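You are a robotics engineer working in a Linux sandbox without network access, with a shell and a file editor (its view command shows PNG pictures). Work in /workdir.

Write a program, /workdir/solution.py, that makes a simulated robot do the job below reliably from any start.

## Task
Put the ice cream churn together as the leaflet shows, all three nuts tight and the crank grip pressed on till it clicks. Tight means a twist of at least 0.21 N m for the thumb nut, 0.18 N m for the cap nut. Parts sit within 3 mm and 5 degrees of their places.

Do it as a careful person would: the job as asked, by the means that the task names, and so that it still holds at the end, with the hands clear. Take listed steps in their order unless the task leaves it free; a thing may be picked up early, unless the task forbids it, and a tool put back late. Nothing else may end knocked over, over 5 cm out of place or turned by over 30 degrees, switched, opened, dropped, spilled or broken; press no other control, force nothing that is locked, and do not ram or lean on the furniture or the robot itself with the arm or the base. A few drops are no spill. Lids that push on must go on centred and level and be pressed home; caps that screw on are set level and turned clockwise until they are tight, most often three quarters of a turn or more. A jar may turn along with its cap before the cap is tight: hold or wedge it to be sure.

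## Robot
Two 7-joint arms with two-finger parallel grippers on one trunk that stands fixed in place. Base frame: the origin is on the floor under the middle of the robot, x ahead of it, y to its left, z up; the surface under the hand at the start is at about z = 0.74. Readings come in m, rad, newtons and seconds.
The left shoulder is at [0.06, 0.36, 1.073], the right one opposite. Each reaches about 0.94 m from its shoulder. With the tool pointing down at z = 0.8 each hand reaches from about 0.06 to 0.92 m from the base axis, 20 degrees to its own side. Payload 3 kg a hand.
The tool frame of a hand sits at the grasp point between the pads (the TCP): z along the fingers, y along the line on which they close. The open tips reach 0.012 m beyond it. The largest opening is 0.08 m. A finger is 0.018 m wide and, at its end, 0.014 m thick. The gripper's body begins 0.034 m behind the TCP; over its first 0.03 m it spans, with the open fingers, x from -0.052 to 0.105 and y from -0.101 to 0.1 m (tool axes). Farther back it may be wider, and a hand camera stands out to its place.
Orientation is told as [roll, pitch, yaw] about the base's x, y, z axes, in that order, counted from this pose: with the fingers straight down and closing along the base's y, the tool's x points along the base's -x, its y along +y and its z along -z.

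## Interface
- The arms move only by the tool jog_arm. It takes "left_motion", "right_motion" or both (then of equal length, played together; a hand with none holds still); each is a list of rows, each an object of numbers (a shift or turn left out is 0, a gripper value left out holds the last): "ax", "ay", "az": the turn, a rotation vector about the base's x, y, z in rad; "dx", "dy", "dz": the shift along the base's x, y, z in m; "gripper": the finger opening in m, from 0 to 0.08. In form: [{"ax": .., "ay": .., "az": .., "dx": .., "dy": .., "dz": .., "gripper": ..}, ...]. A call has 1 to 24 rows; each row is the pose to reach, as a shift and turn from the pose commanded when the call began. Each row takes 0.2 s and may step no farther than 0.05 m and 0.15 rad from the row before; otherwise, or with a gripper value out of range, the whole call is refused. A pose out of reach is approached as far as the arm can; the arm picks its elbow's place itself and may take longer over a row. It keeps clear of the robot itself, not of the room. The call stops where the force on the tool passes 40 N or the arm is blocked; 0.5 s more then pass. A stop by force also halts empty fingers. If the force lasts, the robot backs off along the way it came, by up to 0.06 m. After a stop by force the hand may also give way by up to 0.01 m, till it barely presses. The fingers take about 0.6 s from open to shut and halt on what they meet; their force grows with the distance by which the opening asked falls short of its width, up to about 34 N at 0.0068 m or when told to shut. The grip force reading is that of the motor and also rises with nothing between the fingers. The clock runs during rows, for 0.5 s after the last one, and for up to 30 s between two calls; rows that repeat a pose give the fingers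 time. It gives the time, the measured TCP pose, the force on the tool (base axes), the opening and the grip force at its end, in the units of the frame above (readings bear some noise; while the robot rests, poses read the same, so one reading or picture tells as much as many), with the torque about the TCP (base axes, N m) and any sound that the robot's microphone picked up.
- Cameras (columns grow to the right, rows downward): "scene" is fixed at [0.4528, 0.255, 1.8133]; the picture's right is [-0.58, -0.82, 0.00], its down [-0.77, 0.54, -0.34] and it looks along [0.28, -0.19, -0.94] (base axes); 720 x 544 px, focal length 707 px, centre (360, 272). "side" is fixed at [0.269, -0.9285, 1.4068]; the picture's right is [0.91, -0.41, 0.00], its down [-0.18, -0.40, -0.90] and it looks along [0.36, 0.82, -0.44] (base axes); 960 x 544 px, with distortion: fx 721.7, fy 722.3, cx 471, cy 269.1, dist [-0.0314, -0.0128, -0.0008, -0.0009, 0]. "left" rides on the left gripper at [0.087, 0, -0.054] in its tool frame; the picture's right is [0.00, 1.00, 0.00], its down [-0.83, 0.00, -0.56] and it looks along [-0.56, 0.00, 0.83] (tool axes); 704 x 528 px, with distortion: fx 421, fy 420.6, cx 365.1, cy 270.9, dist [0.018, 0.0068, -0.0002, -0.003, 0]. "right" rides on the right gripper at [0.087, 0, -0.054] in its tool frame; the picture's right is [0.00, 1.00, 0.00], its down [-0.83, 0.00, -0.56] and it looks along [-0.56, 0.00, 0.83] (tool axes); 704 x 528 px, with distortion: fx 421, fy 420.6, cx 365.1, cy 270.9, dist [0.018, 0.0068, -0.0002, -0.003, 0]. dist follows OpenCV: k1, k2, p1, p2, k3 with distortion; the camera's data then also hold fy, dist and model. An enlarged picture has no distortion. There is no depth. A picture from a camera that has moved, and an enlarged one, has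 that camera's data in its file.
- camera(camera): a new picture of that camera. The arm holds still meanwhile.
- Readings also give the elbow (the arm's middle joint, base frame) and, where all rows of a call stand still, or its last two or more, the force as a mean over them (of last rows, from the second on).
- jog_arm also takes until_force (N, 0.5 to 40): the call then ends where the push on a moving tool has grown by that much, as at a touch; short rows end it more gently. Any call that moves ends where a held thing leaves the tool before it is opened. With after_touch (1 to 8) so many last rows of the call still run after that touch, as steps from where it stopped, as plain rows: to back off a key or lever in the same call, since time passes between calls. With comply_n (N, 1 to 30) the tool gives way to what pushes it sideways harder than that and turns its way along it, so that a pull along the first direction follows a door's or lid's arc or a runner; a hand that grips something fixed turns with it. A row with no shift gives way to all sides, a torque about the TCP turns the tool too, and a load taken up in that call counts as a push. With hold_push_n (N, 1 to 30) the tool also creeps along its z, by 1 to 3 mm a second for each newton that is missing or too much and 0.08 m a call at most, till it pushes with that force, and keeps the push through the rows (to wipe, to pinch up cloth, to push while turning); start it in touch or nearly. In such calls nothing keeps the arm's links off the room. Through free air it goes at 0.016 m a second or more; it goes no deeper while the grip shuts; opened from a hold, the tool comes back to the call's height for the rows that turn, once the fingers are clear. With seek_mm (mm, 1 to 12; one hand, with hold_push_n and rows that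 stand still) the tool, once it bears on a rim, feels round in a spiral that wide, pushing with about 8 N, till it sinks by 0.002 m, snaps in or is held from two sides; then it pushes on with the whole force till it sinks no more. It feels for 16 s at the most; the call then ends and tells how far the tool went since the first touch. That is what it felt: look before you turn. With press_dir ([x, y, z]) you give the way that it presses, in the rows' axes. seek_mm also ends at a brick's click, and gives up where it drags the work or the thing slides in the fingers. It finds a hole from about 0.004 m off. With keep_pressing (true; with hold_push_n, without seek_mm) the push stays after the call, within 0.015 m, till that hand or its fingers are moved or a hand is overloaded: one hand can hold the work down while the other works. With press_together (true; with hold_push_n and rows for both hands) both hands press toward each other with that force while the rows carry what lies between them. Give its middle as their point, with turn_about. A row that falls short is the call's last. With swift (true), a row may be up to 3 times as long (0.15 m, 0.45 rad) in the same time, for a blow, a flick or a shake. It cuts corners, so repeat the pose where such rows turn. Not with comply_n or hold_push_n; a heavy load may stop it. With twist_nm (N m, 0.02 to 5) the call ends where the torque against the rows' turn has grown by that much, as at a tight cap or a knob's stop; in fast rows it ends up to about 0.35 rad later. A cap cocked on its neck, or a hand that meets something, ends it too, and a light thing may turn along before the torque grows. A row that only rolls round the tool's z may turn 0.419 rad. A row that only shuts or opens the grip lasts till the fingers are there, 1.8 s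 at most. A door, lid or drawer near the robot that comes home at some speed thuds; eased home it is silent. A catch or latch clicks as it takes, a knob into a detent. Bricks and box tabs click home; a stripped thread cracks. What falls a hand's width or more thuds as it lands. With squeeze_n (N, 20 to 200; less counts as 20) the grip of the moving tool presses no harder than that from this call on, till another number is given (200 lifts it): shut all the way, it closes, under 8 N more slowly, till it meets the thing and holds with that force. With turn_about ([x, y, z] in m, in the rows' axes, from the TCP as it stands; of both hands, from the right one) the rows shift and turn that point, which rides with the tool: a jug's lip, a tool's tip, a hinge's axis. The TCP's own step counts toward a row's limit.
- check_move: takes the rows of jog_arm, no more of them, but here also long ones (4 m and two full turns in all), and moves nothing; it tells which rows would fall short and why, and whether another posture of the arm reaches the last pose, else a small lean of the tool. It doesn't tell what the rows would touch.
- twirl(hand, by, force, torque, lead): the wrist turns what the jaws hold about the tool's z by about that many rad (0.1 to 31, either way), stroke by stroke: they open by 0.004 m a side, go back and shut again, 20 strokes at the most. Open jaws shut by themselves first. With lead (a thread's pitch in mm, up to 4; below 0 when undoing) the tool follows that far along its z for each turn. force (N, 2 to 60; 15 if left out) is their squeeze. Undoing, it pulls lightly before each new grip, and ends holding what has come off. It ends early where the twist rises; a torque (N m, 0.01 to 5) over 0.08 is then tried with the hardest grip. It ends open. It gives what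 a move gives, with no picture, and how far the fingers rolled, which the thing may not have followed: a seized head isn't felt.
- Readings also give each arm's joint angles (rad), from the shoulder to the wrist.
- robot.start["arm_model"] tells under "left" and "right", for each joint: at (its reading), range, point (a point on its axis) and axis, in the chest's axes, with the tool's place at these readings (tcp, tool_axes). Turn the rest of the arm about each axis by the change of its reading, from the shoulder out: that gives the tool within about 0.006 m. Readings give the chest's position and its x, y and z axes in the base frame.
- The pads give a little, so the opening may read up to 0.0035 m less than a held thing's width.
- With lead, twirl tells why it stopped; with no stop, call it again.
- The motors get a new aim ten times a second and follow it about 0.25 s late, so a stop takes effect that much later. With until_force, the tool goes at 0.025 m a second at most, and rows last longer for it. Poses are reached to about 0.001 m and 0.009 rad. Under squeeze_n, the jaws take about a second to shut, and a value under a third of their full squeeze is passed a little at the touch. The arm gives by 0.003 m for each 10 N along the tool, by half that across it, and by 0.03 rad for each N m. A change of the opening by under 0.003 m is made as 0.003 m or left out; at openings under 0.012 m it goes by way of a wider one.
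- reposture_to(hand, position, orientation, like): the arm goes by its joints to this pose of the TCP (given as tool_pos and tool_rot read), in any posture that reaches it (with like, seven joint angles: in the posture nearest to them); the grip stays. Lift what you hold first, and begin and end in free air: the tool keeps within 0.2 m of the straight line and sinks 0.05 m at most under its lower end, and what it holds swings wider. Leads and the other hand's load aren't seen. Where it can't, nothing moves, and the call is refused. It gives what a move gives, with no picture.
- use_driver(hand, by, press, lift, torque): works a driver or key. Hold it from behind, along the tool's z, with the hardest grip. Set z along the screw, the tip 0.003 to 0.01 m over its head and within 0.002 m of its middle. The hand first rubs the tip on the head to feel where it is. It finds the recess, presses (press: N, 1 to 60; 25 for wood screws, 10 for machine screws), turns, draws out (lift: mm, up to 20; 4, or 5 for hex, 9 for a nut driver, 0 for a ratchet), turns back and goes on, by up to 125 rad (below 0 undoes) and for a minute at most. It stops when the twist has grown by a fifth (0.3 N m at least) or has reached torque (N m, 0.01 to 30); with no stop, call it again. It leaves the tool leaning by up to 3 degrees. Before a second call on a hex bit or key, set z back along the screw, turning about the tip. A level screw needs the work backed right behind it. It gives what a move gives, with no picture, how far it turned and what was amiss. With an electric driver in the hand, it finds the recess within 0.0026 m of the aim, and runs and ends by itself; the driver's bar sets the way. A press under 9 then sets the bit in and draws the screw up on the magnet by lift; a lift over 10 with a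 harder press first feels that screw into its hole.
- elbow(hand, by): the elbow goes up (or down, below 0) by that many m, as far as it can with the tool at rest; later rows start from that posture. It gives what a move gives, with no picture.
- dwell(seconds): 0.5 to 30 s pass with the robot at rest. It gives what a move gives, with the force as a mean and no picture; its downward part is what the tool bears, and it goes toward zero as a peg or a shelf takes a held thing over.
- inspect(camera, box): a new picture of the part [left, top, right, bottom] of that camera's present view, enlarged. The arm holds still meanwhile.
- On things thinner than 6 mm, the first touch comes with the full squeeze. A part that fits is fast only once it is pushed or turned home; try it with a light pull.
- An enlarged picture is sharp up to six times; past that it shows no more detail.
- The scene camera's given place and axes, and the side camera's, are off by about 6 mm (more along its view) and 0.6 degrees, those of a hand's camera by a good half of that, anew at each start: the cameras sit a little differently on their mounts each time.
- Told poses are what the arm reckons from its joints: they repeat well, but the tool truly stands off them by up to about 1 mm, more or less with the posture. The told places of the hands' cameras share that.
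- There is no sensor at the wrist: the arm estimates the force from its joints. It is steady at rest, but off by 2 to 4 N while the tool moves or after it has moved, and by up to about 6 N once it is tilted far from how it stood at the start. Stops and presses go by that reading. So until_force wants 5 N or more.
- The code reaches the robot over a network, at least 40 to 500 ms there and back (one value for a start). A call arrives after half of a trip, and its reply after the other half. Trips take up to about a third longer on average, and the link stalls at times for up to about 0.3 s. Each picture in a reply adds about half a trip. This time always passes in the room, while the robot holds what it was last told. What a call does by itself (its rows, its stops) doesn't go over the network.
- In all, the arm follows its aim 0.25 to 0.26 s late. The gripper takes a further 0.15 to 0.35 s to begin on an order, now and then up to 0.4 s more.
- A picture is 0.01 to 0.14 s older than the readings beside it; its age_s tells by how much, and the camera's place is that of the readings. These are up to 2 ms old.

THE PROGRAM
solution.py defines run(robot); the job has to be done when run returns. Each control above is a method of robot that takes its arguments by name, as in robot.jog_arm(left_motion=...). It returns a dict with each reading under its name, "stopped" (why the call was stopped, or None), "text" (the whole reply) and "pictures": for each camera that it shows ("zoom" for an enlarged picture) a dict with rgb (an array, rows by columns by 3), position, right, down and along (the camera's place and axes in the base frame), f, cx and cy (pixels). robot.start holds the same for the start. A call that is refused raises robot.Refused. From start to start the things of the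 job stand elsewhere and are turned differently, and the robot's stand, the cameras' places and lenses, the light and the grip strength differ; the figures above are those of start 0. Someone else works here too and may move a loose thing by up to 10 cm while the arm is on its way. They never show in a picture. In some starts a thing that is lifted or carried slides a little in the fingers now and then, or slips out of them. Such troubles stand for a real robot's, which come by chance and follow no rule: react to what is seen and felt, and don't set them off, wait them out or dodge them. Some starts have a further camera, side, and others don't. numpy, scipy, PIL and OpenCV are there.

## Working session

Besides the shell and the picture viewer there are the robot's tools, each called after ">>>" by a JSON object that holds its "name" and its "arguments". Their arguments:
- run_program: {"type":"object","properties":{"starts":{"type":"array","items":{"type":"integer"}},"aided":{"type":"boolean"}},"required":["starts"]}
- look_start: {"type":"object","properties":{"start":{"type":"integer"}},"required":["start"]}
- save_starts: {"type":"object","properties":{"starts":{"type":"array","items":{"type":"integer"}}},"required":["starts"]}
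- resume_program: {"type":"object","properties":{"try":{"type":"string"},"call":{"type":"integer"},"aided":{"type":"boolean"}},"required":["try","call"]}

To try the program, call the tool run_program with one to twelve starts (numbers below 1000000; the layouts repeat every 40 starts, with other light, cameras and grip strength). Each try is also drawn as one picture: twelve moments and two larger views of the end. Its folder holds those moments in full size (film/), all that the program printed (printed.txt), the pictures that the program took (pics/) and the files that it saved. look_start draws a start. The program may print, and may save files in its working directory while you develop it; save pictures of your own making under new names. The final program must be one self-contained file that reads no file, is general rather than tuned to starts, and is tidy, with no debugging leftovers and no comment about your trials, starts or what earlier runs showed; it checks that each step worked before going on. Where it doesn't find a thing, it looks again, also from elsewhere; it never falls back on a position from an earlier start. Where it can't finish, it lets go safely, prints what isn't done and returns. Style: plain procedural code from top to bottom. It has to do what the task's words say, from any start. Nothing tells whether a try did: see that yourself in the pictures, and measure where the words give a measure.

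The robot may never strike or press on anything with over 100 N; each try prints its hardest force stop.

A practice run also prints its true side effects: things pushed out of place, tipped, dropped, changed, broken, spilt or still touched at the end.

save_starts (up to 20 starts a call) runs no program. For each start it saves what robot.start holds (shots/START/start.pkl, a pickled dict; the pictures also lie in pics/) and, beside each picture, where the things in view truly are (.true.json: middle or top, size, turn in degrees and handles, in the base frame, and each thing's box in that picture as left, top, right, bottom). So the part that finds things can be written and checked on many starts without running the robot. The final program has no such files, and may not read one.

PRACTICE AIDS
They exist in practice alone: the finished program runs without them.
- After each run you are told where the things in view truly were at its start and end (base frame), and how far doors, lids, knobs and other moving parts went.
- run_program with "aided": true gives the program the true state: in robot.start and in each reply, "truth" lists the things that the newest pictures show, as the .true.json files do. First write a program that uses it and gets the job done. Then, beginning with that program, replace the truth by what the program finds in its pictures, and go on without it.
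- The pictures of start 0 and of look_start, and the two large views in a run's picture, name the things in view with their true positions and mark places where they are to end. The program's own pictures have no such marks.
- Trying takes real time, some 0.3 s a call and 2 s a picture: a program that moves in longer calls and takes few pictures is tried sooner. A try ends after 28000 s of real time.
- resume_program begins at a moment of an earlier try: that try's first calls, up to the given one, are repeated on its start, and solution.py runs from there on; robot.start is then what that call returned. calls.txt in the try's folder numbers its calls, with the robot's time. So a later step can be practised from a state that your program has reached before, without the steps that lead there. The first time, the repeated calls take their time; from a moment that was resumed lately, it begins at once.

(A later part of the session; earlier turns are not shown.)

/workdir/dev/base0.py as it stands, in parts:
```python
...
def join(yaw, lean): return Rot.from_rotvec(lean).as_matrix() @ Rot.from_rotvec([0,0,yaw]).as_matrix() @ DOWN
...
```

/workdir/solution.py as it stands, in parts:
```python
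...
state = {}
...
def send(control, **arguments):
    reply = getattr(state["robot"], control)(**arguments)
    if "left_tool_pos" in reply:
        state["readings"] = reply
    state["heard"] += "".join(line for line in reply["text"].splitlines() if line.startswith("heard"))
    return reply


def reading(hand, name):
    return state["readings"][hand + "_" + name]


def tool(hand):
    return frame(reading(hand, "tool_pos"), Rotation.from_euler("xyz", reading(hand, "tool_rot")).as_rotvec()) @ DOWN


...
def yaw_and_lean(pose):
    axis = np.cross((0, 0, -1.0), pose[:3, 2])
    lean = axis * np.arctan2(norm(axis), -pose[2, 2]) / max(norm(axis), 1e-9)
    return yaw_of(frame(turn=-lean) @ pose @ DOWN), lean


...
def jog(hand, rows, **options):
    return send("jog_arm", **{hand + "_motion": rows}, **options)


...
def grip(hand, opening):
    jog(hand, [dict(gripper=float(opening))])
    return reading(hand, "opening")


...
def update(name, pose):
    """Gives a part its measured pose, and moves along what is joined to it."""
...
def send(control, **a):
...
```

```bash
cd /workdir; sed -n 1,200p runs/027_start48/printed.txt | cut -c1-220 | head -120
```

```text
0 t0 == find the parts 
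3 t5 calibrate left 0.74 
5 t6 find tub 0.68 [769.3 128.8 740.0 y94.1 t0.0] all=0.68  ERR(3.3 -2.2 0.0) 1.1
5 t6 find bridge 0.94 [675.8 -43.2 740.0 y-3.7 t0.0] all=0.94  ERR(-0.2 -0.2 -0.0) -0.7
5 t6 find canister 0.87 [656.7 329.6 740.0 y-0.0 t0.0] all=0.87  ERR(1.7 -1.4 -0.0)
5 t6 find lid 0.70 [763.7 490.8 740.0 y0.0 t0.0] all=0.70  ERR(1.7 -2.2 -0.0)
5 t6 find dasher 0.61 [836.4 323.7 744.0 y71.4 t0.0] all=0.61  ERR(2.4 -1.3 -0.0) -0.6
5 t6 find crank 0.79 [883.8 -69.7 740.0 y-95.2 t0.0] all=0.79  ERR(-1.5 -0.6 -0.0) -0.2
5 t6 find first nut 0.82 [679.6 -115.3 740.0 y44.6 t0.0] all=0.82  ERR(0.6 -0.3 -0.0) -1.4
5 t6 find second nut 0.79 [604.3 -143.0 740.0 y34.6 t0.0] all=0.79  ERR(0.3 0.0 0.0) -1.4
5 t6 find cap nut 0.76 [821.9 -81.7 740.0 y66.4 t0.0] all=0.76  ERR(-0.1 -0.7 -0.0) -1.6
5 t6 find grip 0.62 [662.0 -195.2 740.0 y-0.0 t0.0] all=0.62  ERR(-0.0 -1.2 -0.0)
5 t6 == place the tub 
8 t17 close tub 0.60 [767.1 130.0 740.0 y-86.9 t0.0] off=(-2.2 1.2 0.0) all=0.60  ERR(1.1 -1.0 0.0) 0.1
8 t17   near dasher 0.71 [835.5 323.7 744.0 y72.3 t0.0]  ERR(1.5 -1.3 -0.0) 0.3
8 t17   near crank 0.80 [884.3 -68.6 740.0 y-95.2 t0.0]  ERR(-1.0 0.5 -0.0) -0.2
8 t17   near cap nut 0.85 [822.5 -80.8 740.0 y67.7 t0.0]  ERR(0.5 0.2 -0.0) -0.3
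8 t17 plan tub tub 0.0000 [767.1 130.0 740.0 y-86.9 t0.0] shift=(0.0 0.0 0.0)  ERR(1.1 -1.0 0.0) 0.1
8 t17 == seat the canister 
11 t24 close canister 0.81 [655.9 330.5 740.0 y0.0 t0.0] off=(-0.8 0.9 -0.0) all=0.81  ERR(0.9 -0.5 -0.0)
14 t31 pick canister 0.0039 [655.9 330.5 740.0 y0.0 t0.0] hand=left cost=-0.33 lean=0.0000 x=0.0000  ERR(0.9 -0.5 -0.0)
  [stop] 16 stopped in row 11 (left hand): the held thing left the tool; the commanded pose is now the measured one
  [text] 16 heard: thud
Setback while trying to seat the canister: the canister slipped out of the fingers
  EVENT the canister slipped out of the fingers left [679.1 229.2 1039.8 y155.7 t0.2] right [470.0 -420.1 1030.1 y180.0 t0.0] tub [767.1 130.0 740.0 y-86.9 t0.0]
16 t36 == seat the canister 
  EVENT truth canister [0.613, 0.403, 0.785] yaw -147.0 tilt 90 [0.722, 0.848]
18 t38 find canister 0.62 [588.3 444.4 784.9 y32.6 t90.0] all=0.33 0.62 0.54  ERR(-24.7 41.4 62.9)
21 t48 close canister 0.83 [641.3 361.0 784.9 y-147.5 t90.0] off=(53.1 -83.4 -0.0) all=0.61 0.51 0.83 0.83 0.83 0.51  ERR(28.3 -42.0 62.9)
21 t48   near lid 0.73 [762.9 491.5 740.0 y0.0 t0.0]  ERR(0.9 -1.5 -0.0)
21 t48   near dasher 0.72 [836.0 323.0 744.0 y72.0 t0.0]  ERR(2.0 -2.0 -0.0) -0.0
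24 t56 close tub 0.58 [766.9 130.1 740.0 y-86.8 t0.0] off=(-0.1 0.1 -0.0) all=0.58  ERR(0.9 -0.9 0.0) 0.2
24 t56   near dasher 0.72 [835.3 323.6 744.0 y72.3 t0.0]  ERR(1.3 -1.4 -0.0) 0.3
24 t56   near crank 0.80 [884.2 -68.4 740.0 y-95.2 t0.0]  ERR(-1.1 0.7 -0.0) -0.2
24 t56   near cap nut 0.86 [822.5 -80.7 740.0 y67.1 t0.0]  ERR(0.5 0.3 -0.0) -0.9
24 t56 plan move canister inf None None 
24 t56 plan move canister inf None None 
24 t56 plan move canister inf None None 
24 t56 plan move canister inf None None 
24 t56 plan move canister 2.62 left [653.5 310.4 784.9 y172.5 t90.0]  ERR(40.5 -92.6 62.9)
27 t66 close canister 0.82 [640.7 360.9 784.9 y-147.5 t90.0] off=(-0.6 -0.1 -0.0) all=0.82 0.62 0.82 0.63 0.82 0.62  ERR(27.7 -42.1 62.9)
  [stop] 33 stopped in row 1 (left hand): the held thing left the tool; the commanded pose is now the measured one
33 t79 pick canister 0.0206 [640.7 360.9 784.9 y-147.5 t90.0] hand=left cost=1.65 lean=0.0000 x=0.0000  ERR(27.7 -42.1 62.9)
Setback while trying to seat the canister: the fingers did not get hold of the canister
35 t82 == seat the canister 
39 t88 find canister 0.63 [596.9 450.0 784.9 y32.7 t90.0] all=0.30 0.63 0.55  ERR(-25.1 41.0 56.9)
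42 t97 close canister 0.84 [650.0 367.2 784.9 y-147.5 t90.0] off=(53.1 -82.8 -0.0) all=0.62 0.49 0.83 0.84 0.84 0.49  ERR(28.0 -41.8 56.9)
42 t97   near lid 0.71 [762.5 491.7 740.0 y0.0 t0.0]  ERR(0.5 -1.3 -0.0)
42 t97   near dasher 0.72 [835.7 323.4 744.0 y72.6 t0.0]  ERR(1.7 -1.6 -0.0) 0.6
45 t104 close tub 0.59 [766.9 130.1 740.0 y-86.8 t0.0] off=(0.0 -0.0 -0.0) all=0.59  ERR(0.9 -0.9 0.0) 0.2
45 t104   near dasher 0.72 [835.4 323.7 744.0 y72.3 t0.0]  ERR(1.4 -1.3 -0.0) 0.3
45 t104   near crank 0.80 [884.1 -68.2 740.0 y-95.2 t0.0]  ERR(-1.2 0.9 -0.0) -0.2
45 t104   near cap nut 0.84 [822.4 -80.5 740.0 y66.9 t0.0]  ERR(0.4 0.5 -0.0) -1.1
45 t104 plan move canister inf None None 
45 t104 plan move canister inf None None 
45 t104 plan move canister inf None None 
45 t104 plan move canister inf None None 
45 t104 plan move canister 4.09 left [653.5 310.4 784.9 y172.5 t90.0]  ERR(31.5 -98.6 56.9)
48 t115 close canister 0.79 [649.4 366.8 784.9 y32.5 t90.0] off=(-0.5 -0.4 -0.0) all=0.79 0.57 0.79 0.57 0.79 0.57  ERR(27.4 -42.2 56.9)
48 t115 plan move canister inf None None 
48 t115 plan move canister inf None None 
48 t115 plan move canister inf None None 
48 t115 plan move canister inf None None 
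48 t115 plan move canister 4.09 left [653.4 310.4 784.9 y-7.5 t90.0]  ERR(31.4 -98.6 56.9)
51 t127 close canister 0.81 [649.7 366.9 784.9 y32.5 t90.0] off=(0.3 0.1 -0.0) all=0.81 0.59 0.81 0.59 0.81 0.59  ERR(27.7 -42.1 56.9)
  [stop] 55 stopped in row 1 (left hand): the force on the tool passed its limit at 47 N (the readings are from after the stop); the commanded pose is now the measured one
55 t139 pick canister 0.0056 [649.7 366.9 784.9 y32.5 t90.0] hand=left cost=3.16 lean=0.0000 x=0.0000  ERR(27.7 -42.1 56.9)
Setback while trying to seat the canister: the fingers did not get hold of the canister
57 t142 == seat the canister 
61 t149 find canister 0.53 [630.9 470.1 784.9 y32.3 t90.0] all=0.31 0.53 0.50  ERR(-25.1 41.1 58.9)
64 t157 close canister 0.82 [683.5 386.5 784.9 y-148.0 t90.0] off=(52.6 -83.6 -0.0) all=0.60 0.60 0.82 0.82 0.82 0.61  ERR(27.5 -42.5 58.9)
64 t157   near lid 0.62 [762.6 491.5 740.0 y0.0 t0.0]  ERR(0.6 -1.5 -0.0)
64 t157   near dasher 0.69 [835.7 323.2 744.0 y72.1 t0.0]  ERR(1.7 -1.8 -0.0) 0.1
67 t165 close tub 0.60 [767.0 130.3 740.0 y-86.9 t0.0] off=(0.1 0.2 -0.0) all=0.60  ERR(1.0 -0.7 0.0) 0.1
67 t165   near dasher 0.71 [835.5 323.6 744.0 y72.3 t0.0]  ERR(1.5 -1.4 -0.0) 0.3
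67 t165   near crank 0.80 [884.3 -68.4 740.0 y-95.2 t0.0]  ERR(-0.9 0.7 -0.0) -0.2
67 t165   near cap nut 0.84 [822.6 -80.7 740.0 y67.1 t0.0]  ERR(0.6 0.3 -0.0) -0.9
67 t165 plan move canister inf None None 
67 t165 plan move canister inf None None 
67 t165 plan move canister inf None None 
67 t165 plan move canister inf None None 
67 t165 plan move canister 5.57 left [726.3 398.8 784.9 y-68.0 t90.0]  ERR(70.3 -30.2 58.9)
70 t176 close canister 0.74 [683.1 386.3 784.9 y-148.2 t90.0] off=(-0.4 -0.2 -0.0) all=0.74 0.57 0.72 0.57 0.73 0.57  ERR(27.1 -42.7 58.9)
70 t176   near lid 0.65 [762.2 491.6 740.0 y0.0 t0.0]  ERR(0.2 -1.4 -0.0)
76 t188 pick canister 0.0445 [683.1 386.3 784.9 y-148.2 t90.0] hand=left cost=4.72 lean=0.0000 x=0.0000  ERR(27.1 -42.7 58.9)
Setback while trying to seat the canister: the fingers did not get hold of the canister
78 t192 == seat the canister 
82 t198 find canister 0.50 [647.2 478.9 784.9 y34.1 t90.0] all=0.31 0.50 0.49  ERR(-26.8 39.9 62.9)
85 t207 close canister 0.82 [702.5 397.9 784.9 y34.0 t90.0] off=(55.3 -81.1 -0.0) all=0.62 0.62 0.82 0.82 0.82 0.54  ERR(28.5 -41.1 62.9)
85 t207   near lid 0.73 [762.4 491.8 740.0 y0.0 t0.0]  ERR(0.4 -1.2 -0.0)
85 t207   near dasher 0.68 [835.1 323.4 744.0 y73.0 t0.0]  ERR(1.1 -1.6 -0.0) 1.0
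88 t215 close tub 0.58 [766.9 130.2 740.0 y-86.8 t0.0] off=(-0.1 -0.0 0.0) all=0.58  ERR(0.9 -0.8 0.0) 0.2
88 t215   near dasher 0.71 [835.4 323.6 744.0 y72.3 t0.0]  ERR(1.4 -1.4 -0.0) 0.3
88 t215   near crank 0.81 [884.2 -68.3 740.0 y-95.2 t0.0]  ERR(-1.1 0.8 0.0) -0.2
88 t215   near cap nut 0.84 [822.5 -80.5 740.0 y67.0 t0.0]  ERR(0.5 0.5 -0.0) -1.0
88 t215 plan move canister inf None None 
88 t215 plan move canister inf None None 
88 t215 plan move canister inf None None 
88 t215 plan move canister inf None None 
88 t215 plan move canister 7.12 left [745.7 400.3 784.9 y114.0 t90.0]  ERR(71.7 -38.7 62.9)
91 t227 close canister 0.84 [702.0 397.4 784.9 y-146.0 t90.0] off=(-0.5 -0.4 -0.0) all=0.84 0.68 0.84 0.68 0.84 0.68  ERR(28.0 -41.6 62.9)
91 t227   near lid 0.73 [761.5 491.4 740.0 y0.0 t0.0]  ERR(-0.5 -1.6 -0.0)
91 t227 plan move canister inf None None 
91 t227 plan move canister inf None None 
91 t227 plan move canister inf None None 
91 t227 plan move canister inf None None 
91 t227 plan move canister 7.12 left [745.7 400.3 784.9 y-66.0 t90.0]  ERR(71.7 -38.7 62.9)
94 t241 close canister 0.84 [701.7 397.5 784.9 y34.0 t90.0] off=(-0.3 0.1 0.0) all=0.84 0.67 0.84 0.67 0.84 0.66  ERR(27.7 -41.5 62.9)
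94 t241   near lid 0.71 [761.3 491.7 740.0 y0.0 t0.0]  ERR(-0.7 -1.3 -0.0)
94 t241 plan move canister inf None None 
94 t241 plan move canister inf None None 
94 t241 plan move canister inf None None 
94 t241 plan move canister inf None None 
94 t241 plan move canister 7.12 left [745.7 400.3 784.9 y114.0 t90.0]  ERR(71.7 -38.7 62.9)
97 t253 close canister 0.85 [701.7 397.6 784.9 y34.0 t90.0] off=(0.0 0.0 -0.0) all=0.85 0.67 0.85 0.67 0.84 0.67  ERR(27.7 -41.4 62.9)
97 t253   near lid 0.71 [761.1 491.7 740.0 y0.0 t0.0]  ERR(-0.9 -1.3 -0.0)
103 t266 pick canister 0.0601 [701.7 397.6 784.9 y34.0 t90.0] hand=left cost=6.22 lean=0.0000 x=0.0000  ERR(27.7 -41.4 62.9)
  [stop] 104 stopped in row 1 (left hand): the force on the tool passed its limit at 40 N (the readings are from after the stop); the commanded pose is now the measured one
Setback while trying to seat the canister: the fingers did not get hold of the canister
105 t269 == seat the canister 
```

```bash
cd /workdir; for f in runs/027_start*/printed.txt; do grep -H -A3 "left the tool" $f | cut -c1-170 | sed 's/runs\/027_//; s/\/printed.txt//'; done | grep -v "^--" | grep -v "EVENT" | head -70; sed -n 50,62p runs/027_start51/printed.txt | cut -c1-200
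```

```text
start41:  [stop] 139 stopped in row 4 (left hand): the held thing left the tool; the commanded pose is now the measured one
start41-Setback while trying to tighten the first thumb nut: the first nut slipped out of the fingers
start41-139 t281 == tighten the first thumb nut 
start41:  [stop] 323 stopped in row 12 (left hand): the held thing left the tool; the commanded pose is now the measured one
start41-  [text] 323 heard: thud
start41-Setback while trying to tighten the cap nut: the cap nut slipped out of the fingers
start44:  [stop] 407 stopped in row 5 (left hand): the held thing left the tool; the commanded pose is now the measured one
start44-Setback while trying to press on the grip: the grip slipped out of the fingers
start44-407 t1168 == press on the grip 
start48:  [stop] 16 stopped in row 11 (left hand): the held thing left the tool; the commanded pose is now the measured one
start48-  [text] 16 heard: thud
start48-Setback while trying to seat the canister: the canister slipped out of the fingers
start48:  [stop] 33 stopped in row 1 (left hand): the held thing left the tool; the commanded pose is now the measured one
start48-33 t79 pick canister 0.0206 [640.7 360.9 784.9 y-147.5 t90.0] hand=left cost=1.65 lean=0.0000 x=0.0000  ERR(27.7 -42.1 62.9)
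start48-Setback while trying to seat the canister: the fingers did not get hold of the canister
start48-35 t82 == seat the canister 
start49:  [stop] 188 stopped in row 5 (left hand): the held thing left the tool; the commanded pose is now the measured one
start49-Setback while trying to tighten the first thumb nut: the first nut slipped out of the fingers
start49-188 t327 == tighten the first thumb nut 
start49:  [stop] 292 stopped in row 4 (left hand): the held thing left the tool; the commanded pose is now the measured one
start49-Setback while trying to tighten the second thumb nut: the second nut slipped out of the fingers
start49-292 t686 == tighten the second thumb nut 
start50:  [stop] 84 stopped in row 13 (left hand): the held thing left the tool; the commanded pose is now the measured one
start50-  [text] 84 heard: thud
start50-Setback while trying to press on the lid: the lid slipped out of the fingers
start50:  [stop] 150 stopped in row 6 (left hand): the held thing left the tool; the commanded pose is now the measured one
start50-  [text] 150 heard: thud
start50-Setback while trying to lay on the bridge: the bridge slipped out of the fingers
start50:  [stop] 268 stopped in row 1 (left hand): the held thing left the tool; the commanded pose is now the measured one
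start50-Setback while trying to tighten the second thumb nut: the second nut slipped out of the fingers
start50-268 t685 == tighten the second thumb nut 
start50:  [stop] 330 stopped in row 4 (left hand): the held thing left the tool; the commanded pose is now the measured one
start50-  [text] 330 heard: thud
start50-Setback while trying to tighten the second thumb nut: the second nut slipped out of the fingers
start50:  [stop] 543 stopped in row 6 (left hand): the held thing left the tool; the commanded pose is now the measured one
start50-  [text] 543 heard: thud
start50-Setback while trying to press on the grip: the grip slipped out of the fingers
start51:  [stop] 93 stopped in row 15 (left hand): the held thing left the tool; the commanded pose is now the measured one
start51-94 t181 slide lid [764.2 136.4 878.1 y-60.1 t0.1] short=0.0026 force=(0.9 0.3 -0.5)  ERR(0.2 -0.6 -48.9)
start51-  [stop] 96 stopped in row 1 (left hand): the force on the tool passed its limit at 61 N (the readings are from after the stop); the commande
start51-109 t204 press 15 (763.0 136.8 884.0) (-4.0 4.2 15.1) 
start51:  [stop] 242 stopped in row 5 (left hand): the held thing left the tool; the commanded pose is now the measured one
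start51-  [text] 242 heard: thud
start51-Setback while trying to tighten the second thumb nut: the second nut slipped out of the fingers
81 t159 pick lid 0.0306 [794.2 484.1 740.0 y0.0 t0.0] hand=left cost=-0.38 lean=0.0000 x=0.0000  ERR(0.2 0.1 -0.0)
85 t166 held lid 0.69 [764.1 135.9 926.5 y-60.1 t0.4] off=(-0.2 -0.1 1.3) turn=(-0.3 0.4 -0.0)  ERR(0.1 -1.1 -0.5)
86 t166 track tub 0.66 [763.5 135.9 740.0 y-89.2 t0.0] off=(0.2 -0.2 0.0)  ERR(1.5 -0.1 0.0) 0.8
87 t166 shaft dasher 0.0000 [762.7 136.5 758.0 y93.9 t0.2] off=(0.0 0.0 0.0)  ERR(-0.3 -0.5 -0.0) 3.9
  [stop] 93 stopped in row 15 (left hand): the held thing left the tool; the commanded pose is now the measured one
94 t181 slide lid [764.2 136.4 878.1 y-60.1 t0.1] short=0.0026 force=(0.9 0.3 -0.5)  ERR(0.2 -0.6 -48.9)
  [stop] 96 stopped in row 1 (left hand): the force on the tool passed its limit at 61 N (the readings are from after the stop); the commanded pose is now the measured one
109 t204 press 15 (763.0 136.8 884.0) (-4.0 4.2 15.1) 
110 t207 press 22 (763.0 136.7 884.0) (-6.9 5.3 21.8) 
111 t210 press 29 (763.1 136.6 884.0) (-10.3 6.7 30.1) 
115 t214 confirm lid 0.61 [764.1 136.5 847.5 y-60.1 t0.0] off=(1.5 0.0 -0.0)  ERR(0.1 0.5 0.5)
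115 t214 == lay on the bridge 
118 t218 close tub 0.61 [763.4 135.9 740.0 y-90.0 t0.0] off=(0.2 -0.2 0.0) all=0.61  ERR(1.4 -0.1 0.0) -0.0
```

```bash
cd /workdir; sed -n 345,372p runs/027_start43/calls.txt | cut -c1-200; tail -42 runs/027_start43/printed.txt | cut -c1-200; ls runs/027_start43 | head; cat dev/base0.py | head -60
```

```text
345 1082.4 s jog_arm
346 1083.2 s jog_arm
347 1084.1 s jog_arm
348 1085.4 s jog_arm
349 1150.1 s twirl
350 1213.4 s twirl
351 1259.6 s twirl
352 1262.0 s jog_arm
353 1263.3 s jog_arm
354 1265.0 s jog_arm
355 1266.1 s jog_arm
356 1267.2 s jog_arm
357 1268.3 s jog_arm
358 1269.3 s jog_arm
359 1270.4 s jog_arm
360 1272.6 s jog_arm
361 1273.8 s jog_arm
362 1275.9 s jog_arm
363 1278.0 s jog_arm
364 1282.8 s reposture_to
365 1284.5 s jog_arm
366 1284.7 s inspect
367 1288.2 s jog_arm
368 1288.3 s inspect
369 1290.7 s jog_arm
370 1293.0 s jog_arm
371 1293.2 s inspect
372 1293.5 s inspect
315 t1024 held cap nut 0.76 [659.6 -119.6 760.7 y-171.2 t0.7] off=(-0.3 -0.1 -0.2) turn=(-1.6 -13.8 0.1)  ERR(-0.4 -0.6 0.7) -0.2
325 t1042 close cap nut 0.84 [660.6 -120.5 740.0 y-163.0 t0.0] off=(0.1 -0.9 0.0) all=0.84  ERR(-0.4 -1.5 0.0) 0.0
331 t1051 pick cap nut 0.0266 [660.6 -120.5 740.0 y-163.0 t0.0] hand=left cost=0.50 lean=0.0000 x=0.0000  ERR(-0.4 -1.5 0.0) 0.0
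334 t1058 held cap nut 0.77 [756.2 178.5 930.5 y-121.4 t1.4] off=(0.5 0.0 -0.3) turn=(0.0 -24.0 0.1)  ERR(1.2 -1.5 0.5) -0.4
335 t1058 track bridge 0.85 [756.5 176.7 876.0 y89.6 t0.0] off=(0.5 -1.3 -0.0)  ERR(0.5 -1.3 -0.0) -0.4
336 t1058 shaft dasher 0.86 [756.7 179.1 758.0 y90.9 t0.7] off=(0.2 -1.4 -0.0)  ERR(0.7 0.1 0.0) -17.1
340 t1067 slide cap nut [755.9 176.7 907.1 y-121.3 t0.2] short=0.0001 force=(1.7 -2.4 0.8)  ERR(0.9 -3.3 -22.9) -0.3
349 t1150 twirl cap nut (755.6 176.0 922.7) None 
350 t1213 twirl cap nut (755.5 176.5 920.9) None 
  [stop] 351 the twist at the wrist rose to the torque asked for
351 t1260 twirl cap nut (756.3 176.8 920.8) the twist at the wrist rose to the torque asked for 
360 t1273 twist -0.0600 0.30 0.0400 steps=5 
366 t1284 confirm cap nut 0.77 [756.2 177.3 901.0 y-50.2 t0.0] off=(-0.8 1.5 0.0)  ERR(0.2 -0.7 0.0) -1.2
366 t1284 == press on the grip 
368 t1288 crank crank 0.86 [756.0 177.8 890.1 y-166.3 t0.2]  ERR(-0.3 -0.5 1.1) -0.3
368 t1288 turn -14.76 
372 t1293 close tub 0.44 [756.6 178.7 740.0 y-90.9 t0.0] off=(0.2 0.1 0.0) all=0.44  ERR(0.6 -0.3 0.0) -0.9
372 t1293 plan move grip 0.48 right [640.0 -140.0 740.0 y0.0 t0.0]  ERR(-49.0 46.0 0.0)
376 t1304 close grip 0.95 [687.9 -185.6 740.0 y0.0 t0.0] off=(-0.3 -0.8 -0.0) all=0.95  ERR(-1.1 0.4 -0.0)
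381 t1313 pick grip 0.0241 [687.9 -185.6 740.0 y0.0 t0.0] hand=right cost=-0.28 lean=0.0000 x=0.0000  ERR(-1.1 0.4 -0.0)
384 t1316 held grip 0.87 [640.1 -140.2 761.2 y-0.1 t0.5] off=(-0.2 0.0 -0.5) turn=(-0.6 -6.5 0.0)  ERR(-0.9 -0.2 0.2)
393 t1334 close grip 0.89 [642.1 -140.3 740.0 y0.5 t0.0] off=(2.0 -0.0 0.0) all=0.89  ERR(1.1 -0.3 0.0)
398 t1343 pick grip 0.0244 [642.1 -140.3 740.0 y0.5 t0.0] hand=left cost=-0.11 lean=0.0000 x=0.0000  ERR(1.1 -0.3 0.0)
402 t1350 held grip 0.83 [703.3 164.3 946.5 y-61.2 t1.2] off=(0.6 0.1 -0.7) turn=(8.3 -22.2 0.3)  ERR(0.3 -0.7 -0.5)
403 t1350 track bridge 0.88 [756.7 179.1 876.0 y89.6 t0.0] off=(0.5 1.0 -0.0)  ERR(0.7 1.1 0.0) -0.4
404 t1350 crank crank 0.80 [755.8 177.5 889.9 y-166.3 t1.1]  ERR(-0.4 -0.8 0.9) -0.3
412 t1367 slide grip [702.9 163.4 901.7 y-61.0 t0.1] short=-0.0003 force=(0.6 -1.4 3.6)  ERR(-0.1 -1.6 -45.3)
420 t1381 press 14 (703.1 162.7 960.9) (-1.6 -1.6 14.7) 
  [text] 421 heard: snap
421 t1384 press 21 (703.2 161.7 959.7) (-3.3 -1.3 21.0) 
425 t1388 crank crank 0.82 [756.0 177.3 889.3 y-164.7 t3.0]  ERR(0.8 -1.0 0.3) 1.3
427 t1389 confirm grip 0.56 [705.7 161.7 897.1 y-164.7 t3.0] off=(2.9 -1.0 0.1)  ERR(3.7 -3.3 -2.9)
427 t1389 == set the crank square 
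430 t1393 close tub 0.46 [756.6 178.9 740.0 y-90.9 t0.0] off=(0.0 0.2 0.0) all=0.46  ERR(0.6 -0.1 0.0) -0.9
432 t1395 crank crank 0.55 [755.2 178.1 889.5 y-166.0 t1.2]  ERR(0.0 -0.2 0.5) 0.0
432 t1395 turn -14.97 
440 t1408 crank crank 0.82 [756.0 178.4 889.4 y178.9 t0.6]  ERR(0.0 0.9 0.4) -0.1
440 t1408 turn 0.20 
The churn is put together.
                                                                                                                                                                                                        
END 9 seated
                                                                                                                                                                                                        
calls.txt
film
film.png
log.pkl
pics
printed.txt
solution.py
import numpy as np, pickle, time
from scipy.spatial.transform import Rotation as Rot
DOWN = np.diag([-1.0, 1.0, -1.0])
S = {}
def pose(hand):
    r = S['r']
    return np.array(r[hand+'_tool_pos'], float), Rot.from_euler('xyz', r[hand+'_tool_rot']).as_matrix() @ DOWN
def ori(yaw=0, pitch=0, roll=0):
    return Rot.from_euler('xyz', [roll, pitch, yaw]).as_matrix() @ DOWN
def call(name, **kw):
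    r = getattr(S['robot'], name)(**kw)
    if 'left_tool_pos' in r: S['r'] = r
    return r
def move(hand, p, R=None, grip=None, step=0.04, **kw):
    p0, R0 = pose(hand)
    if R is None: R = R0
    d = np.asarray(p, float) - p0
    w = Rot.from_matrix(R @ R0.T).as_rotvec()
    n = max(1, int(np.ceil(max(np.linalg.norm(d)/step, np.linalg.norm(w)/0.14))))
    for a in range(0, n, 24):
        rows = []
        for i in range(1, min(24, n-a)+1):
            row = dict(zip(('dx','dy','dz','ax','ay','az'), map(float, np.r_[d, w]*i/n)))
            if grip is not None: row['gripper'] = grip
            rows.append(row)
        r = call('jog_arm', **{hand+'_motion': rows}, **kw)
        if r['stopped']: print('stopped', r['stopped']); break
    return r
def truth(name):
    return [t for t in S['robot'].start['truth'] if t['name']==name]
def project(pic, P):
    P = np.atleast_2d(P) - np.array(pic['position'])
    z = P @ np.array(pic['along']); x = P @ np.array(pic['right'])/z; y = P @ np.array(pic['down'])/z
    return np.c_[pic['cx']+pic['f']*x, pic['cy']+pic['f']*y]
def zoom(hand, P, size):
    p, R = pose(hand)
    pic = dict(position=p+R@[0.087,0,-0.054], right=R@[0,1,0], down=R@[-0.8261,0,-0.5635], along=R@[-0.5635,0,0.8261], f=421, cx=365.1, cy=270.9)
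    u, v = project(pic, P)[0]
    w = max(58, 421*size/np.linalg.norm(P-pic['position'])/2); h = w*0.75
    u = np.clip(u, w, 704-w); v = np.clip(v, h, 528-h)
    return call('inspect', camera=hand, box=[int(u-w), int(v-h), int(u+w), int(v+h)])
def look(hand, P, dist, yaw=0, pitch=0):
    R = ori(yaw, pitch)
    cam = np.asarray(P) - dist*(R@[-0.5635,0,0.8261])
    return move(hand, cam - R@[0.087,0,-0.054], R)
def now(name, i=0, cam='side'):
    r = call('camera', camera=cam)
    T = [t for t in r['truth'] if t['name']==name]
    if not T:
        r = call('camera', camera='scene'); T = [t for t in r['truth'] if t['name']==name]
    for t in T: print('   truth', t['name'], t['centre'], 'yaw', t['yaw'], 'tilt', t['tilt'], t['foot_top_z'])
    return T[i] if T else None
def rep(tag, hand, r=None):
    r = r or S['r']
    extra = [l for l in r['text'].split('\n') if not any(l.startswith(k) for k in ('time','left_','right_','chest','left joints','right joints'))]
    print(tag, 't', r['time'], r[hand+'_tool_pos'], r[hand+'_tool_rot'], 'F', r[hand+'_wrist_force'], 'T', r[hand+'_wrist_torque'], 'op', r[hand+'_opening'], r[hand+'_gripper_force'], extra)
def grip(hand, g, n=1, **kw):
    return call('jog_arm', **{hand+'_motion':[dict(gripper=g)]*n}, **kw)
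def go(hand, p, R=None, **kw):
    move(hand, p, R, **kw)
```

```bash
cd /workdir; cat > dev/exp_play.py <<'EOF'

def show(tag):
    r=send('inspect',camera='side',box=[0,0,960,544]) if 'side' in state['robot'].start.get('pictures',{'side':1}) and False else send('camera',camera='scene')
    T={t['name']:t for t in r['truth']}
    r2=send('camera',camera='left'); T.update({t['name']:t for t in r2['truth']})
    print(tag,' '.join('%s y%.0f z%.4f'%(n,T[n]['yaw'],T[n]['foot_top_z'][0]) for n in ('dasher','churn crank','cap nut','churn tub') if n in T),
          'Tz %.2f'%reading('left','wrist_torque')[2],'hand yaw %.1f'%np.degrees(yaw_and_lean(tool('left'))[0]),'op',reading('left','opening'),reading('right','opening'),'RF',reading('right','wrist_force'))
def run(robot):
    state.update({"robot": robot, "readings": robot.start, "heard":"", "held":{}})
    show('start')
    opening=reading('left','opening')
    grip('right',0); show('fork shut')
    jog("left", [{"az": 0.02}, {"az": 0.02}]); show('free')
    jog("left", [{"gripper": 0.0}], squeeze_n=200); show('gripped')
    for i in range(9):
        jog("left", [{"az": 0.02}] * 2); show('ccw %d'%i)
    grip('left',opening); show('open')
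    grip('right',0.034); show('fork open')
    print(' '*1500)
EOF
cat src/*.py dev/exp_play.py | sed 's/^\( *\)note(.*#D$/\1pass/' | grep -v '#D$' > solution.py; python3 -c "compile(open('/workdir/solution.py').read(),'s','exec')"
```

```text
(no output)
```

>>> {"name": "resume_program", "arguments": {"try": "027_start43", "call": 360, "aided": true}}

```text
start 43: the program ran to its end; ended at 1297 s after 44 calls; force stops 0; side effects: none; picture: runs/028_start43/film.png
truly, at the start (base frame, m): churn tub middle [0.757, 0.17, 0.821], turned -89.0 degrees; churn canister middle [0.615, 0.374, 0.79], turned -83.0 degrees; dasher middle [0.745, 0.352, 0.82], turned -97.0 degrees; canister lid middle [0.77, 0.502, 0.753], turned -125.0 degrees; churn bridge middle [0.753, -0.041, 0.746], turned -6.0 degrees; churn crank middle [0.872, -0.132, 0.758], turned -111.0 degrees; thumb nut middle [0.735, 0.023, 0.747], turned -90.0 degrees; thumb nut middle [0.628, -0.129, 0.747], turned -124.0 degrees; cap nut middle [0.686, -0.127, 0.75], turned -81.0 degrees; crank grip middle [0.689, -0.186, 0.763], turned -76.0 degrees; dasher stand middle [0.745, 0.352, 0.751], turned -97.0 degrees
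truly, at the end (base frame, m): churn tub middle [0.756, 0.179, 0.821], turned -90.0 degrees; churn canister middle [0.757, 0.179, 0.804], turned -158.0 degrees; dasher middle [0.757, 0.179, 0.834], turned -78.0 degrees; canister lid middle [0.757, 0.179, 0.859], turned 173.0 degrees; churn bridge middle [0.756, 0.178, 0.882], turned -90.0 degrees; churn crank middle [0.731, 0.17, 0.908], turned -161.0 degrees; thumb nut middle [0.755, 0.083, 0.895], turned -1.0 degrees; thumb nut middle [0.757, 0.275, 0.895], turned -153.0 degrees; cap nut middle [0.756, 0.178, 0.911], turned 50.0 degrees; crank grip middle [0.689, -0.186, 0.763], turned -76.0 degrees; dasher stand middle [0.745, 0.352, 0.751], turned -97.0 degrees; churn leaflet middle [1.006, 0.215, 0.873], turned -95.0 degrees
0 Tz -0.12 hand yaw -34.8 op 0.026 0.0216 RF [-0.6, -0.5, 1.8]
ccw 5 dasher y-78 z0.7580 churn crank y-160 z0.8890 cap nut y49 z0.9010 churn tub y-90 z0.7400 Tz -0.17 hand yaw -33.7 op 0.026 0.0216 RF [-0.8, -2.2, 0.8]
ccw 6 dasher y-78 z0.7580 churn crank y-160 z0.8890 cap nut y50 z0.9010 churn tub y-90 z0.7400 Tz -0.18 hand yaw -32.9 op 0.026 0.0216 RF [-0.6, -0.9, 1.6]
ccw 7 dasher y-78 z0.7580 churn crank y-160 z0.8890 cap nut y50 z0.9010 churn tub y-90 z0.7400 Tz -0.10 hand yaw -31.2 op 0.0258 0.0216 RF [-0.3, 0.1, 1.1]
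ccw 8 dasher y-78 z0.7580 churn crank y-160 z0.8890 cap nut y51 z0.9010 churn tub y-90 z0.7400 Tz -0.02 hand yaw -30.3 op 0.0258 0.0216 RF [-0.8, -0.3, 2.1]
open dasher y-78 z0.7580 churn crank y-161 z0.8890 cap nut y50 z0.9010 churn tub y-90 z0.7400 Tz 0.02 hand yaw -29.9 op 0.0417 0.0216 RF [0.2, 1.3, 1.1]
fork open dasher y-78 z0.7580 churn crank y-161 z0.8890 cap nut y50 z0.9010 churn tub y-90 z0.7400 Tz 0.03 hand yaw -29.9 op 0.0417 0.0336 RF [0.3, 0.5, 1.1]
```

```bash
cd /workdir; cat runs/028_start43/printed.txt | cut -c1-200
```

```text
start dasher y-84 z0.7580 churn crank y-166 z0.8890 cap nut y41 z0.9010 churn tub y-90 z0.7400 Tz 0.04 hand yaw -40.9 op 0.0417 0.0339 RF [0.2, 1.0, 2.4]
fork shut dasher y-78 z0.7580 churn crank y-161 z0.8890 cap nut y46 z0.9010 churn tub y-90 z0.7400 Tz 0.03 hand yaw -40.9 op 0.0417 0.0216 RF [0.2, 0.8, 2.3]
free dasher y-78 z0.7580 churn crank y-161 z0.8890 cap nut y46 z0.9010 churn tub y-90 z0.7400 Tz 0.03 hand yaw -40.4 op 0.0417 0.0216 RF [0.1, 0.8, 2.2]
gripped dasher y-78 z0.7580 churn crank y-161 z0.8890 cap nut y46 z0.9010 churn tub y-90 z0.7400 Tz 0.03 hand yaw -40.4 op 0.0263 0.0216 RF [-0.1, 0.4, 2.1]
ccw 0 dasher y-78 z0.7580 churn crank y-161 z0.8890 cap nut y47 z0.9010 churn tub y-90 z0.7400 Tz -0.08 hand yaw -39.5 op 0.0263 0.0216 RF [1.2, -1.1, 1.8]
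ccw 1 dasher y-78 z0.7580 churn crank y-161 z0.8890 cap nut y48 z0.9010 churn tub y-90 z0.7400 Tz -0.09 hand yaw -38.1 op 0.0263 0.0216 RF [1.0, -1.2, 1.7]
ccw 2 dasher y-78 z0.7580 churn crank y-160 z0.8890 cap nut y48 z0.9010 churn tub y-90 z0.7400 Tz -0.18 hand yaw -37.2 op 0.0263 0.0216 RF [1.4, -0.9, 1.9]
ccw 3 dasher y-78 z0.7580 churn crank y-160 z0.8890 cap nut y49 z0.9010 churn tub y-90 z0.7400 Tz -0.18 hand yaw -36.0 op 0.026 0.0216 RF [1.0, -0.9, 1.4]
ccw 4 dasher y-78 z0.7580 churn crank y-160 z0.8890 cap nut y49 z0.9010 churn tub y-90 z0.7400 Tz -0.12 hand yaw -34.8 op 0.026 0.0216 RF [-0.6, -0.5, 1.8]
ccw 5 dasher y-78 z0.7580 churn crank y-160 z0.8890 cap nut y49 z0.9010 churn tub y-90 z0.7400 Tz -0.17 hand yaw -33.7 op 0.026 0.0216 RF [-0.8, -2.2, 0.8]
ccw 6 dasher y-78 z0.7580 churn crank y-160 z0.8890 cap nut y50 z0.9010 churn tub y-90 z0.7400 Tz -0.18 hand yaw -32.9 op 0.026 0.0216 RF [-0.6, -0.9, 1.6]
ccw 7 dasher y-78 z0.7580 churn crank y-160 z0.8890 cap nut y50 z0.9010 churn tub y-90 z0.7400 Tz -0.10 hand yaw -31.2 op 0.0258 0.0216 RF [-0.3, 0.1, 1.1]
ccw 8 dasher y-78 z0.7580 churn crank y-160 z0.8890 cap nut y51 z0.9010 churn tub y-90 z0.7400 Tz -0.02 hand yaw -30.3 op 0.0258 0.0216 RF [-0.8, -0.3, 2.1]
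open dasher y-78 z0.7580 churn crank y-161 z0.8890 cap nut y50 z0.9010 churn tub y-90 z0.7400 Tz 0.02 hand yaw -29.9 op 0.0417 0.0216 RF [0.2, 1.3, 1.1]
fork open dasher y-78 z0.7580 churn crank y-161 z0.8890 cap nut y50 z0.9010 churn tub y-90 z0.7400 Tz 0.03 hand yaw -29.9 op 0.0417 0.0336 RF [0.3, 0.5, 1.1]
                                                                                                                                                                                                        
```

```bash
cd /workdir; cat > dev/exp_play.py <<'EOF'

def show(tag):
    r=send('camera',camera='left'); T={t['name']:t for t in r['truth']}
    print(tag,' '.join('%s y%.0f z%.4f'%(n[-6:],T[n]['yaw'],T[n]['foot_top_z'][0]) for n in ('dasher','churn crank','cap nut','churn canister') if n in T),
          'Tz %.2f'%reading('left','wrist_torque')[2],'hand %.1f'%np.degrees(yaw_and_lean(tool('left'))[0]),'z %.4f'%tool('left')[2,3],'F',reading('left','wrist_force'))
def run(robot):
    state.update({"robot": robot, "readings": robot.start, "heard":"", "held":{}})
    opening=reading('left','opening')
    grip('right',0); show('fork shut')
    jog("left", [{"az": 0.03}, {"az": 0.06}]); show('free')
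    jog("left", [{"gripper": 0.0}], squeeze_n=200); show('gripped')
    for i in range(10):
        jog("left", [{"az": 0.08}] * 2); show('ccw %d'%i)
    for i in range(2):
        jog("left", [{"az": -0.06}] * 2); show('cw %d'%i)
    jog("left", [{"az": 0.0}] * 10, hold_push_n=25, keep_pressing=True); show('press')
    for i in range(14):
        jog("left", [{"az": -0.06}] * 2, hold_push_n=25, keep_pressing=True); show('cw pressed %d'%i)
        if reading('left','wrist_torque')[2]>0.36: break
    grip('left',opening); show('open')
    print(' '*1500)
EOF
cat src/*.py dev/exp_play.py | sed 's/^\( *\)note(.*#D$/\1pass/' | grep -v '#D$' > solution.py; python3 -c "compile(open('/workdir/solution.py').read(),'s','exec')"
```

```text
(no output)
```

>>> {"name": "resume_program", "arguments": {"try": "027_start43", "call": 360, "aided": true}}

```text
start 43: the program ran to its end; ended at 1313 s after 56 calls; force stops 1, the hardest at 68 N; side effects: ch crank is still touched; picture: runs/029_start43/film.png
truly, at the start (base frame, m): churn tub middle [0.757, 0.17, 0.821], turned -89.0 degrees; churn canister middle [0.615, 0.374, 0.79], turned -83.0 degrees; dasher middle [0.745, 0.352, 0.82], turned -97.0 degrees; canister lid middle [0.77, 0.502, 0.753], turned -125.0 degrees; churn bridge middle [0.753, -0.041, 0.746], turned -6.0 degrees; churn crank middle [0.872, -0.132, 0.758], turned -111.0 degrees; thumb nut middle [0.735, 0.023, 0.747], turned -90.0 degrees; thumb nut middle [0.628, -0.129, 0.747], turned -124.0 degrees; cap nut middle [0.686, -0.127, 0.75], turned -81.0 degrees; crank grip middle [0.689, -0.186, 0.763], turned -76.0 degrees; dasher stand middle [0.745, 0.352, 0.751], turned -97.0 degrees
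truly, at the end (base frame, m): churn tub middle [0.756, 0.179, 0.821], turned -90.0 degrees; churn canister middle [0.757, 0.178, 0.804], turned -158.0 degrees; canister lid middle [0.757, 0.178, 0.86], turned 174.0 degrees; churn bridge middle [0.757, 0.178, 0.882], turned -90.0 degrees; churn crank middle [0.733, 0.169, 0.908], turned -161.0 degrees; thumb nut middle [0.755, 0.083, 0.895], turned -1.0 degrees; thumb nut middle [0.757, 0.275, 0.895], turned -153.0 degrees; cap nut middle [0.758, 0.177, 0.911], turned 41.0 degrees; crank grip middle [0.689, -0.186, 0.763], turned -76.0 degrees; dasher stand middle [0.745, 0.352, 0.751], turned -97.0 degrees; churn leaflet middle [1.006, 0.215, 0.873], turned -95.0 degrees
9206 F [-3.1, 2.6, 24.9]
cw pressed 4  crank y-161 z0.8890 ap nut y61 z0.9000 nister y-158 z0.7540 Tz 0.22 hand -15.9 z 0.9206 F [-3.1, 2.7, 25.0]
cw pressed 5  crank y-162 z0.8890 ap nut y57 z0.9000 nister y-158 z0.7540 Tz 0.26 hand -19.2 z 0.9206 F [-2.3, -0.9, 24.1]
cw pressed 6  crank y-162 z0.8890 ap nut y54 z0.9000 nister y-158 z0.7540 Tz 0.25 hand -22.7 z 0.9206 F [-2.9, -0.4, 25.9]
cw pressed 7  crank y-162 z0.8890 ap nut y51 z0.9000 nister y-158 z0.7540 Tz 0.27 hand -26.0 z 0.9203 F [-2.9, -0.5, 26.1]
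cw pressed 8  crank y-162 z0.8890 ap nut y47 z0.9000 nister y-158 z0.7540 Tz 0.32 hand -29.4 z 0.9203 F [-2.1, -0.8, 23.9]
cw pressed 9  crank y-162 z0.8890 ap nut y44 z0.9000 nister y-158 z0.7540 Tz 0.35 hand -33.1 z 0.9202 F [-4.0, 0.0, 26.2]
cw pressed 10  crank y-162 z0.8890 ap nut y40 z0.9000 nister y-158 z0.7540 Tz 0.40 hand -36.4 z 0.9202 F [-1.6, -1.1, 24.3]
open  crank y-161 z0.8900 ap nut y41 z0.9010 nister y-158 z0.7540 Tz 0.00 hand -36.9 z 0.9149 F [-0.9, -1.7, 4.5]
```

```bash
cd /workdir; cat runs/029_start43/printed.txt | cut -c1-200
```

```text
fork shut  crank y-161 z0.8890 ap nut y46 z0.9010 nister y-158 z0.7540 Tz 0.03 hand -40.9 z 0.9206 F [0.3, -3.8, 1.4]
free  crank y-161 z0.8890 ap nut y46 z0.9010 nister y-158 z0.7540 Tz 0.03 hand -37.8 z 0.9209 F [-0.6, -1.3, -0.5]
gripped  crank y-161 z0.8890 ap nut y46 z0.9000 nister y-158 z0.7540 Tz 0.02 hand -37.8 z 0.9206 F [0.7, 0.9, 0.3]
ccw 0  crank y-160 z0.8890 ap nut y47 z0.9010 nister y-158 z0.7540 Tz -0.09 hand -33.5 z 0.9208 F [-0.2, -1.2, 2.1]
ccw 1  crank y-160 z0.8890 ap nut y48 z0.9010 nister y-158 z0.7540 Tz -0.14 hand -29.0 z 0.9208 F [0.6, -0.6, 0.4]
ccw 2  crank y-160 z0.8890 ap nut y52 z0.9010 nister y-158 z0.7540 Tz -0.22 hand -24.9 z 0.9209 F [0.9, 1.0, 0.1]
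ccw 3  crank y-160 z0.8890 ap nut y57 z0.9010 nister y-158 z0.7540 Tz -0.22 hand -19.9 z 0.9208 F [-1.7, 0.0, 1.2]
ccw 4  crank y-160 z0.8890 ap nut y61 z0.9010 nister y-157 z0.7540 Tz -0.22 hand -15.2 z 0.9209 F [0.4, -0.6, -0.2]
ccw 5  crank y-160 z0.8890 ap nut y66 z0.9010 nister y-158 z0.7540 Tz -0.20 hand -10.9 z 0.9209 F [0.6, -0.1, 1.8]
ccw 6  crank y-160 z0.8890 ap nut y70 z0.9010 nister y-158 z0.7540 Tz -0.08 hand -6.4 z 0.9209 F [-1.4, 0.8, 0.3]
ccw 7  crank y-160 z0.8890 ap nut y75 z0.9010 nister y-158 z0.7540 Tz -0.10 hand -1.5 z 0.9209 F [-0.7, 0.7, 1.3]
ccw 8  crank y-160 z0.8890 ap nut y80 z0.9010 nister y-157 z0.7540 Tz -0.07 hand 3.2 z 0.9209 F [-0.1, 1.7, 0.8]
ccw 9  crank y-160 z0.8890 ap nut y84 z0.9010 nister y-158 z0.7540 Tz 0.04 hand 7.8 z 0.9210 F [0.6, 0.5, 1.9]
cw 0  crank y-161 z0.8890 ap nut y81 z0.9010 nister y-158 z0.7540 Tz 0.09 hand 4.7 z 0.9211 F [0.8, -0.8, 1.0]
cw 1  crank y-161 z0.8890 ap nut y78 z0.9010 nister y-158 z0.7540 Tz 0.17 hand 1.3 z 0.9212 F [1.8, -2.6, -0.1]
press  crank y-161 z0.8890 ap nut y77 z0.9000 nister y-158 z0.7540 Tz 0.14 hand 0.8 z 0.9207 F [-2.8, -0.4, 24.5]
cw pressed 0  crank y-161 z0.8890 ap nut y74 z0.9000 nister y-158 z0.7540 Tz 0.16 hand -2.2 z 0.9207 F [-1.6, 1.2, 23.8]
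cw pressed 1  crank y-161 z0.8890 ap nut y71 z0.9000 nister y-158 z0.7540 Tz 0.20 hand -5.5 z 0.9207 F [-3.4, 0.6, 26.6]
cw pressed 2  crank y-161 z0.8890 ap nut y68 z0.9000 nister y-158 z0.7540 Tz 0.19 hand -9.0 z 0.9206 F [-2.7, 2.6, 23.4]
cw pressed 3  crank y-161 z0.8890 ap nut y64 z0.9000 nister y-158 z0.7540 Tz 0.31 hand -12.4 z 0.9206 F [-3.1, 2.6, 24.9]
cw pressed 4  crank y-161 z0.8890 ap nut y61 z0.9000 nister y-158 z0.7540 Tz 0.22 hand -15.9 z 0.9206 F [-3.1, 2.7, 25.0]
cw pressed 5  crank y-162 z0.8890 ap nut y57 z0.9000 nister y-158 z0.7540 Tz 0.26 hand -19.2 z 0.9206 F [-2.3, -0.9, 24.1]
cw pressed 6  crank y-162 z0.8890 ap nut y54 z0.9000 nister y-158 z0.7540 Tz 0.25 hand -22.7 z 0.9206 F [-2.9, -0.4, 25.9]
cw pressed 7  crank y-162 z0.8890 ap nut y51 z0.9000 nister y-158 z0.7540 Tz 0.27 hand -26.0 z 0.9203 F [-2.9, -0.5, 26.1]
cw pressed 8  crank y-162 z0.8890 ap nut y47 z0.9000 nister y-158 z0.7540 Tz 0.32 hand -29.4 z 0.9203 F [-2.1, -0.8, 23.9]
cw pressed 9  crank y-162 z0.8890 ap nut y44 z0.9000 nister y-158 z0.7540 Tz 0.35 hand -33.1 z 0.9202 F [-4.0, 0.0, 26.2]
cw pressed 10  crank y-162 z0.8890 ap nut y40 z0.9000 nister y-158 z0.7540 Tz 0.40 hand -36.4 z 0.9202 F [-1.6, -1.1, 24.3]
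open  crank y-161 z0.8900 ap nut y41 z0.9010 nister y-158 z0.7540 Tz 0.00 hand -36.9 z 0.9149 F [-0.9, -1.7, 4.5]
                                                                                                                                                                                                        
```

```bash
cd /workdir; cat > dev/exp_play.py <<'EOF'

def show(tag):
    r=send('camera',camera='scene'); T={t['name']:t for t in r['truth']}
    r=send('camera',camera='left'); T.update({t['name']:t for t in r['truth']})
    print(tag,' '.join('%s y%.0f'%(n[-6:],T[n]['yaw']) for n in ('dasher','churn crank','cap nut') if n in T),
          'Tz %.2f'%reading('left','wrist_torque')[2],'hand %.1f'%np.degrees(yaw_and_lean(tool('left'))[0]),'z %.4f'%tool('left')[2,3],'F',reading('left','wrist_force'))
def run(robot):
    state.update({"robot": robot, "readings": robot.start, "heard":"", "held":{}})
    opening=reading('left','opening')
    grip('right',0); show('fork shut')
    jog("left", [{"az": 0.03}, {"az": 0.06}]); show('free')
    jog("left", [{"gripper": 0.0}], squeeze_n=200); show('gripped')
    for i in range(9):
        jog("left", [{"az": 0.06},{"az": 0.12},{"az": 0.12}]); show('ccw %d'%i)
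    for i in range(2):
        jog("left", [{"az": -0.06}] * 2); show('cw %d'%i)
    jog("left", [{"az": 0.0}] * 10, hold_push_n=25); show('press')
    for i in range(14):
        jog("left", [{"az": 0.0}] * 5+[{"az": -0.06},{"az": -0.12},{"az": -0.12}], hold_push_n=25); show('cw pressed %d'%i)
        if reading('left','wrist_torque')[2]>0.36: break
    grip('left',opening); show('open')
    print(' '*1500)
EOF
cat src/*.py dev/exp_play.py | sed 's/^\( *\)note(.*#D$/\1pass/' | grep -v '#D$' > solution.py; python3 -c "compile(open('/workdir/solution.py').read(),'s','exec')"
```

```text
(no output)
```

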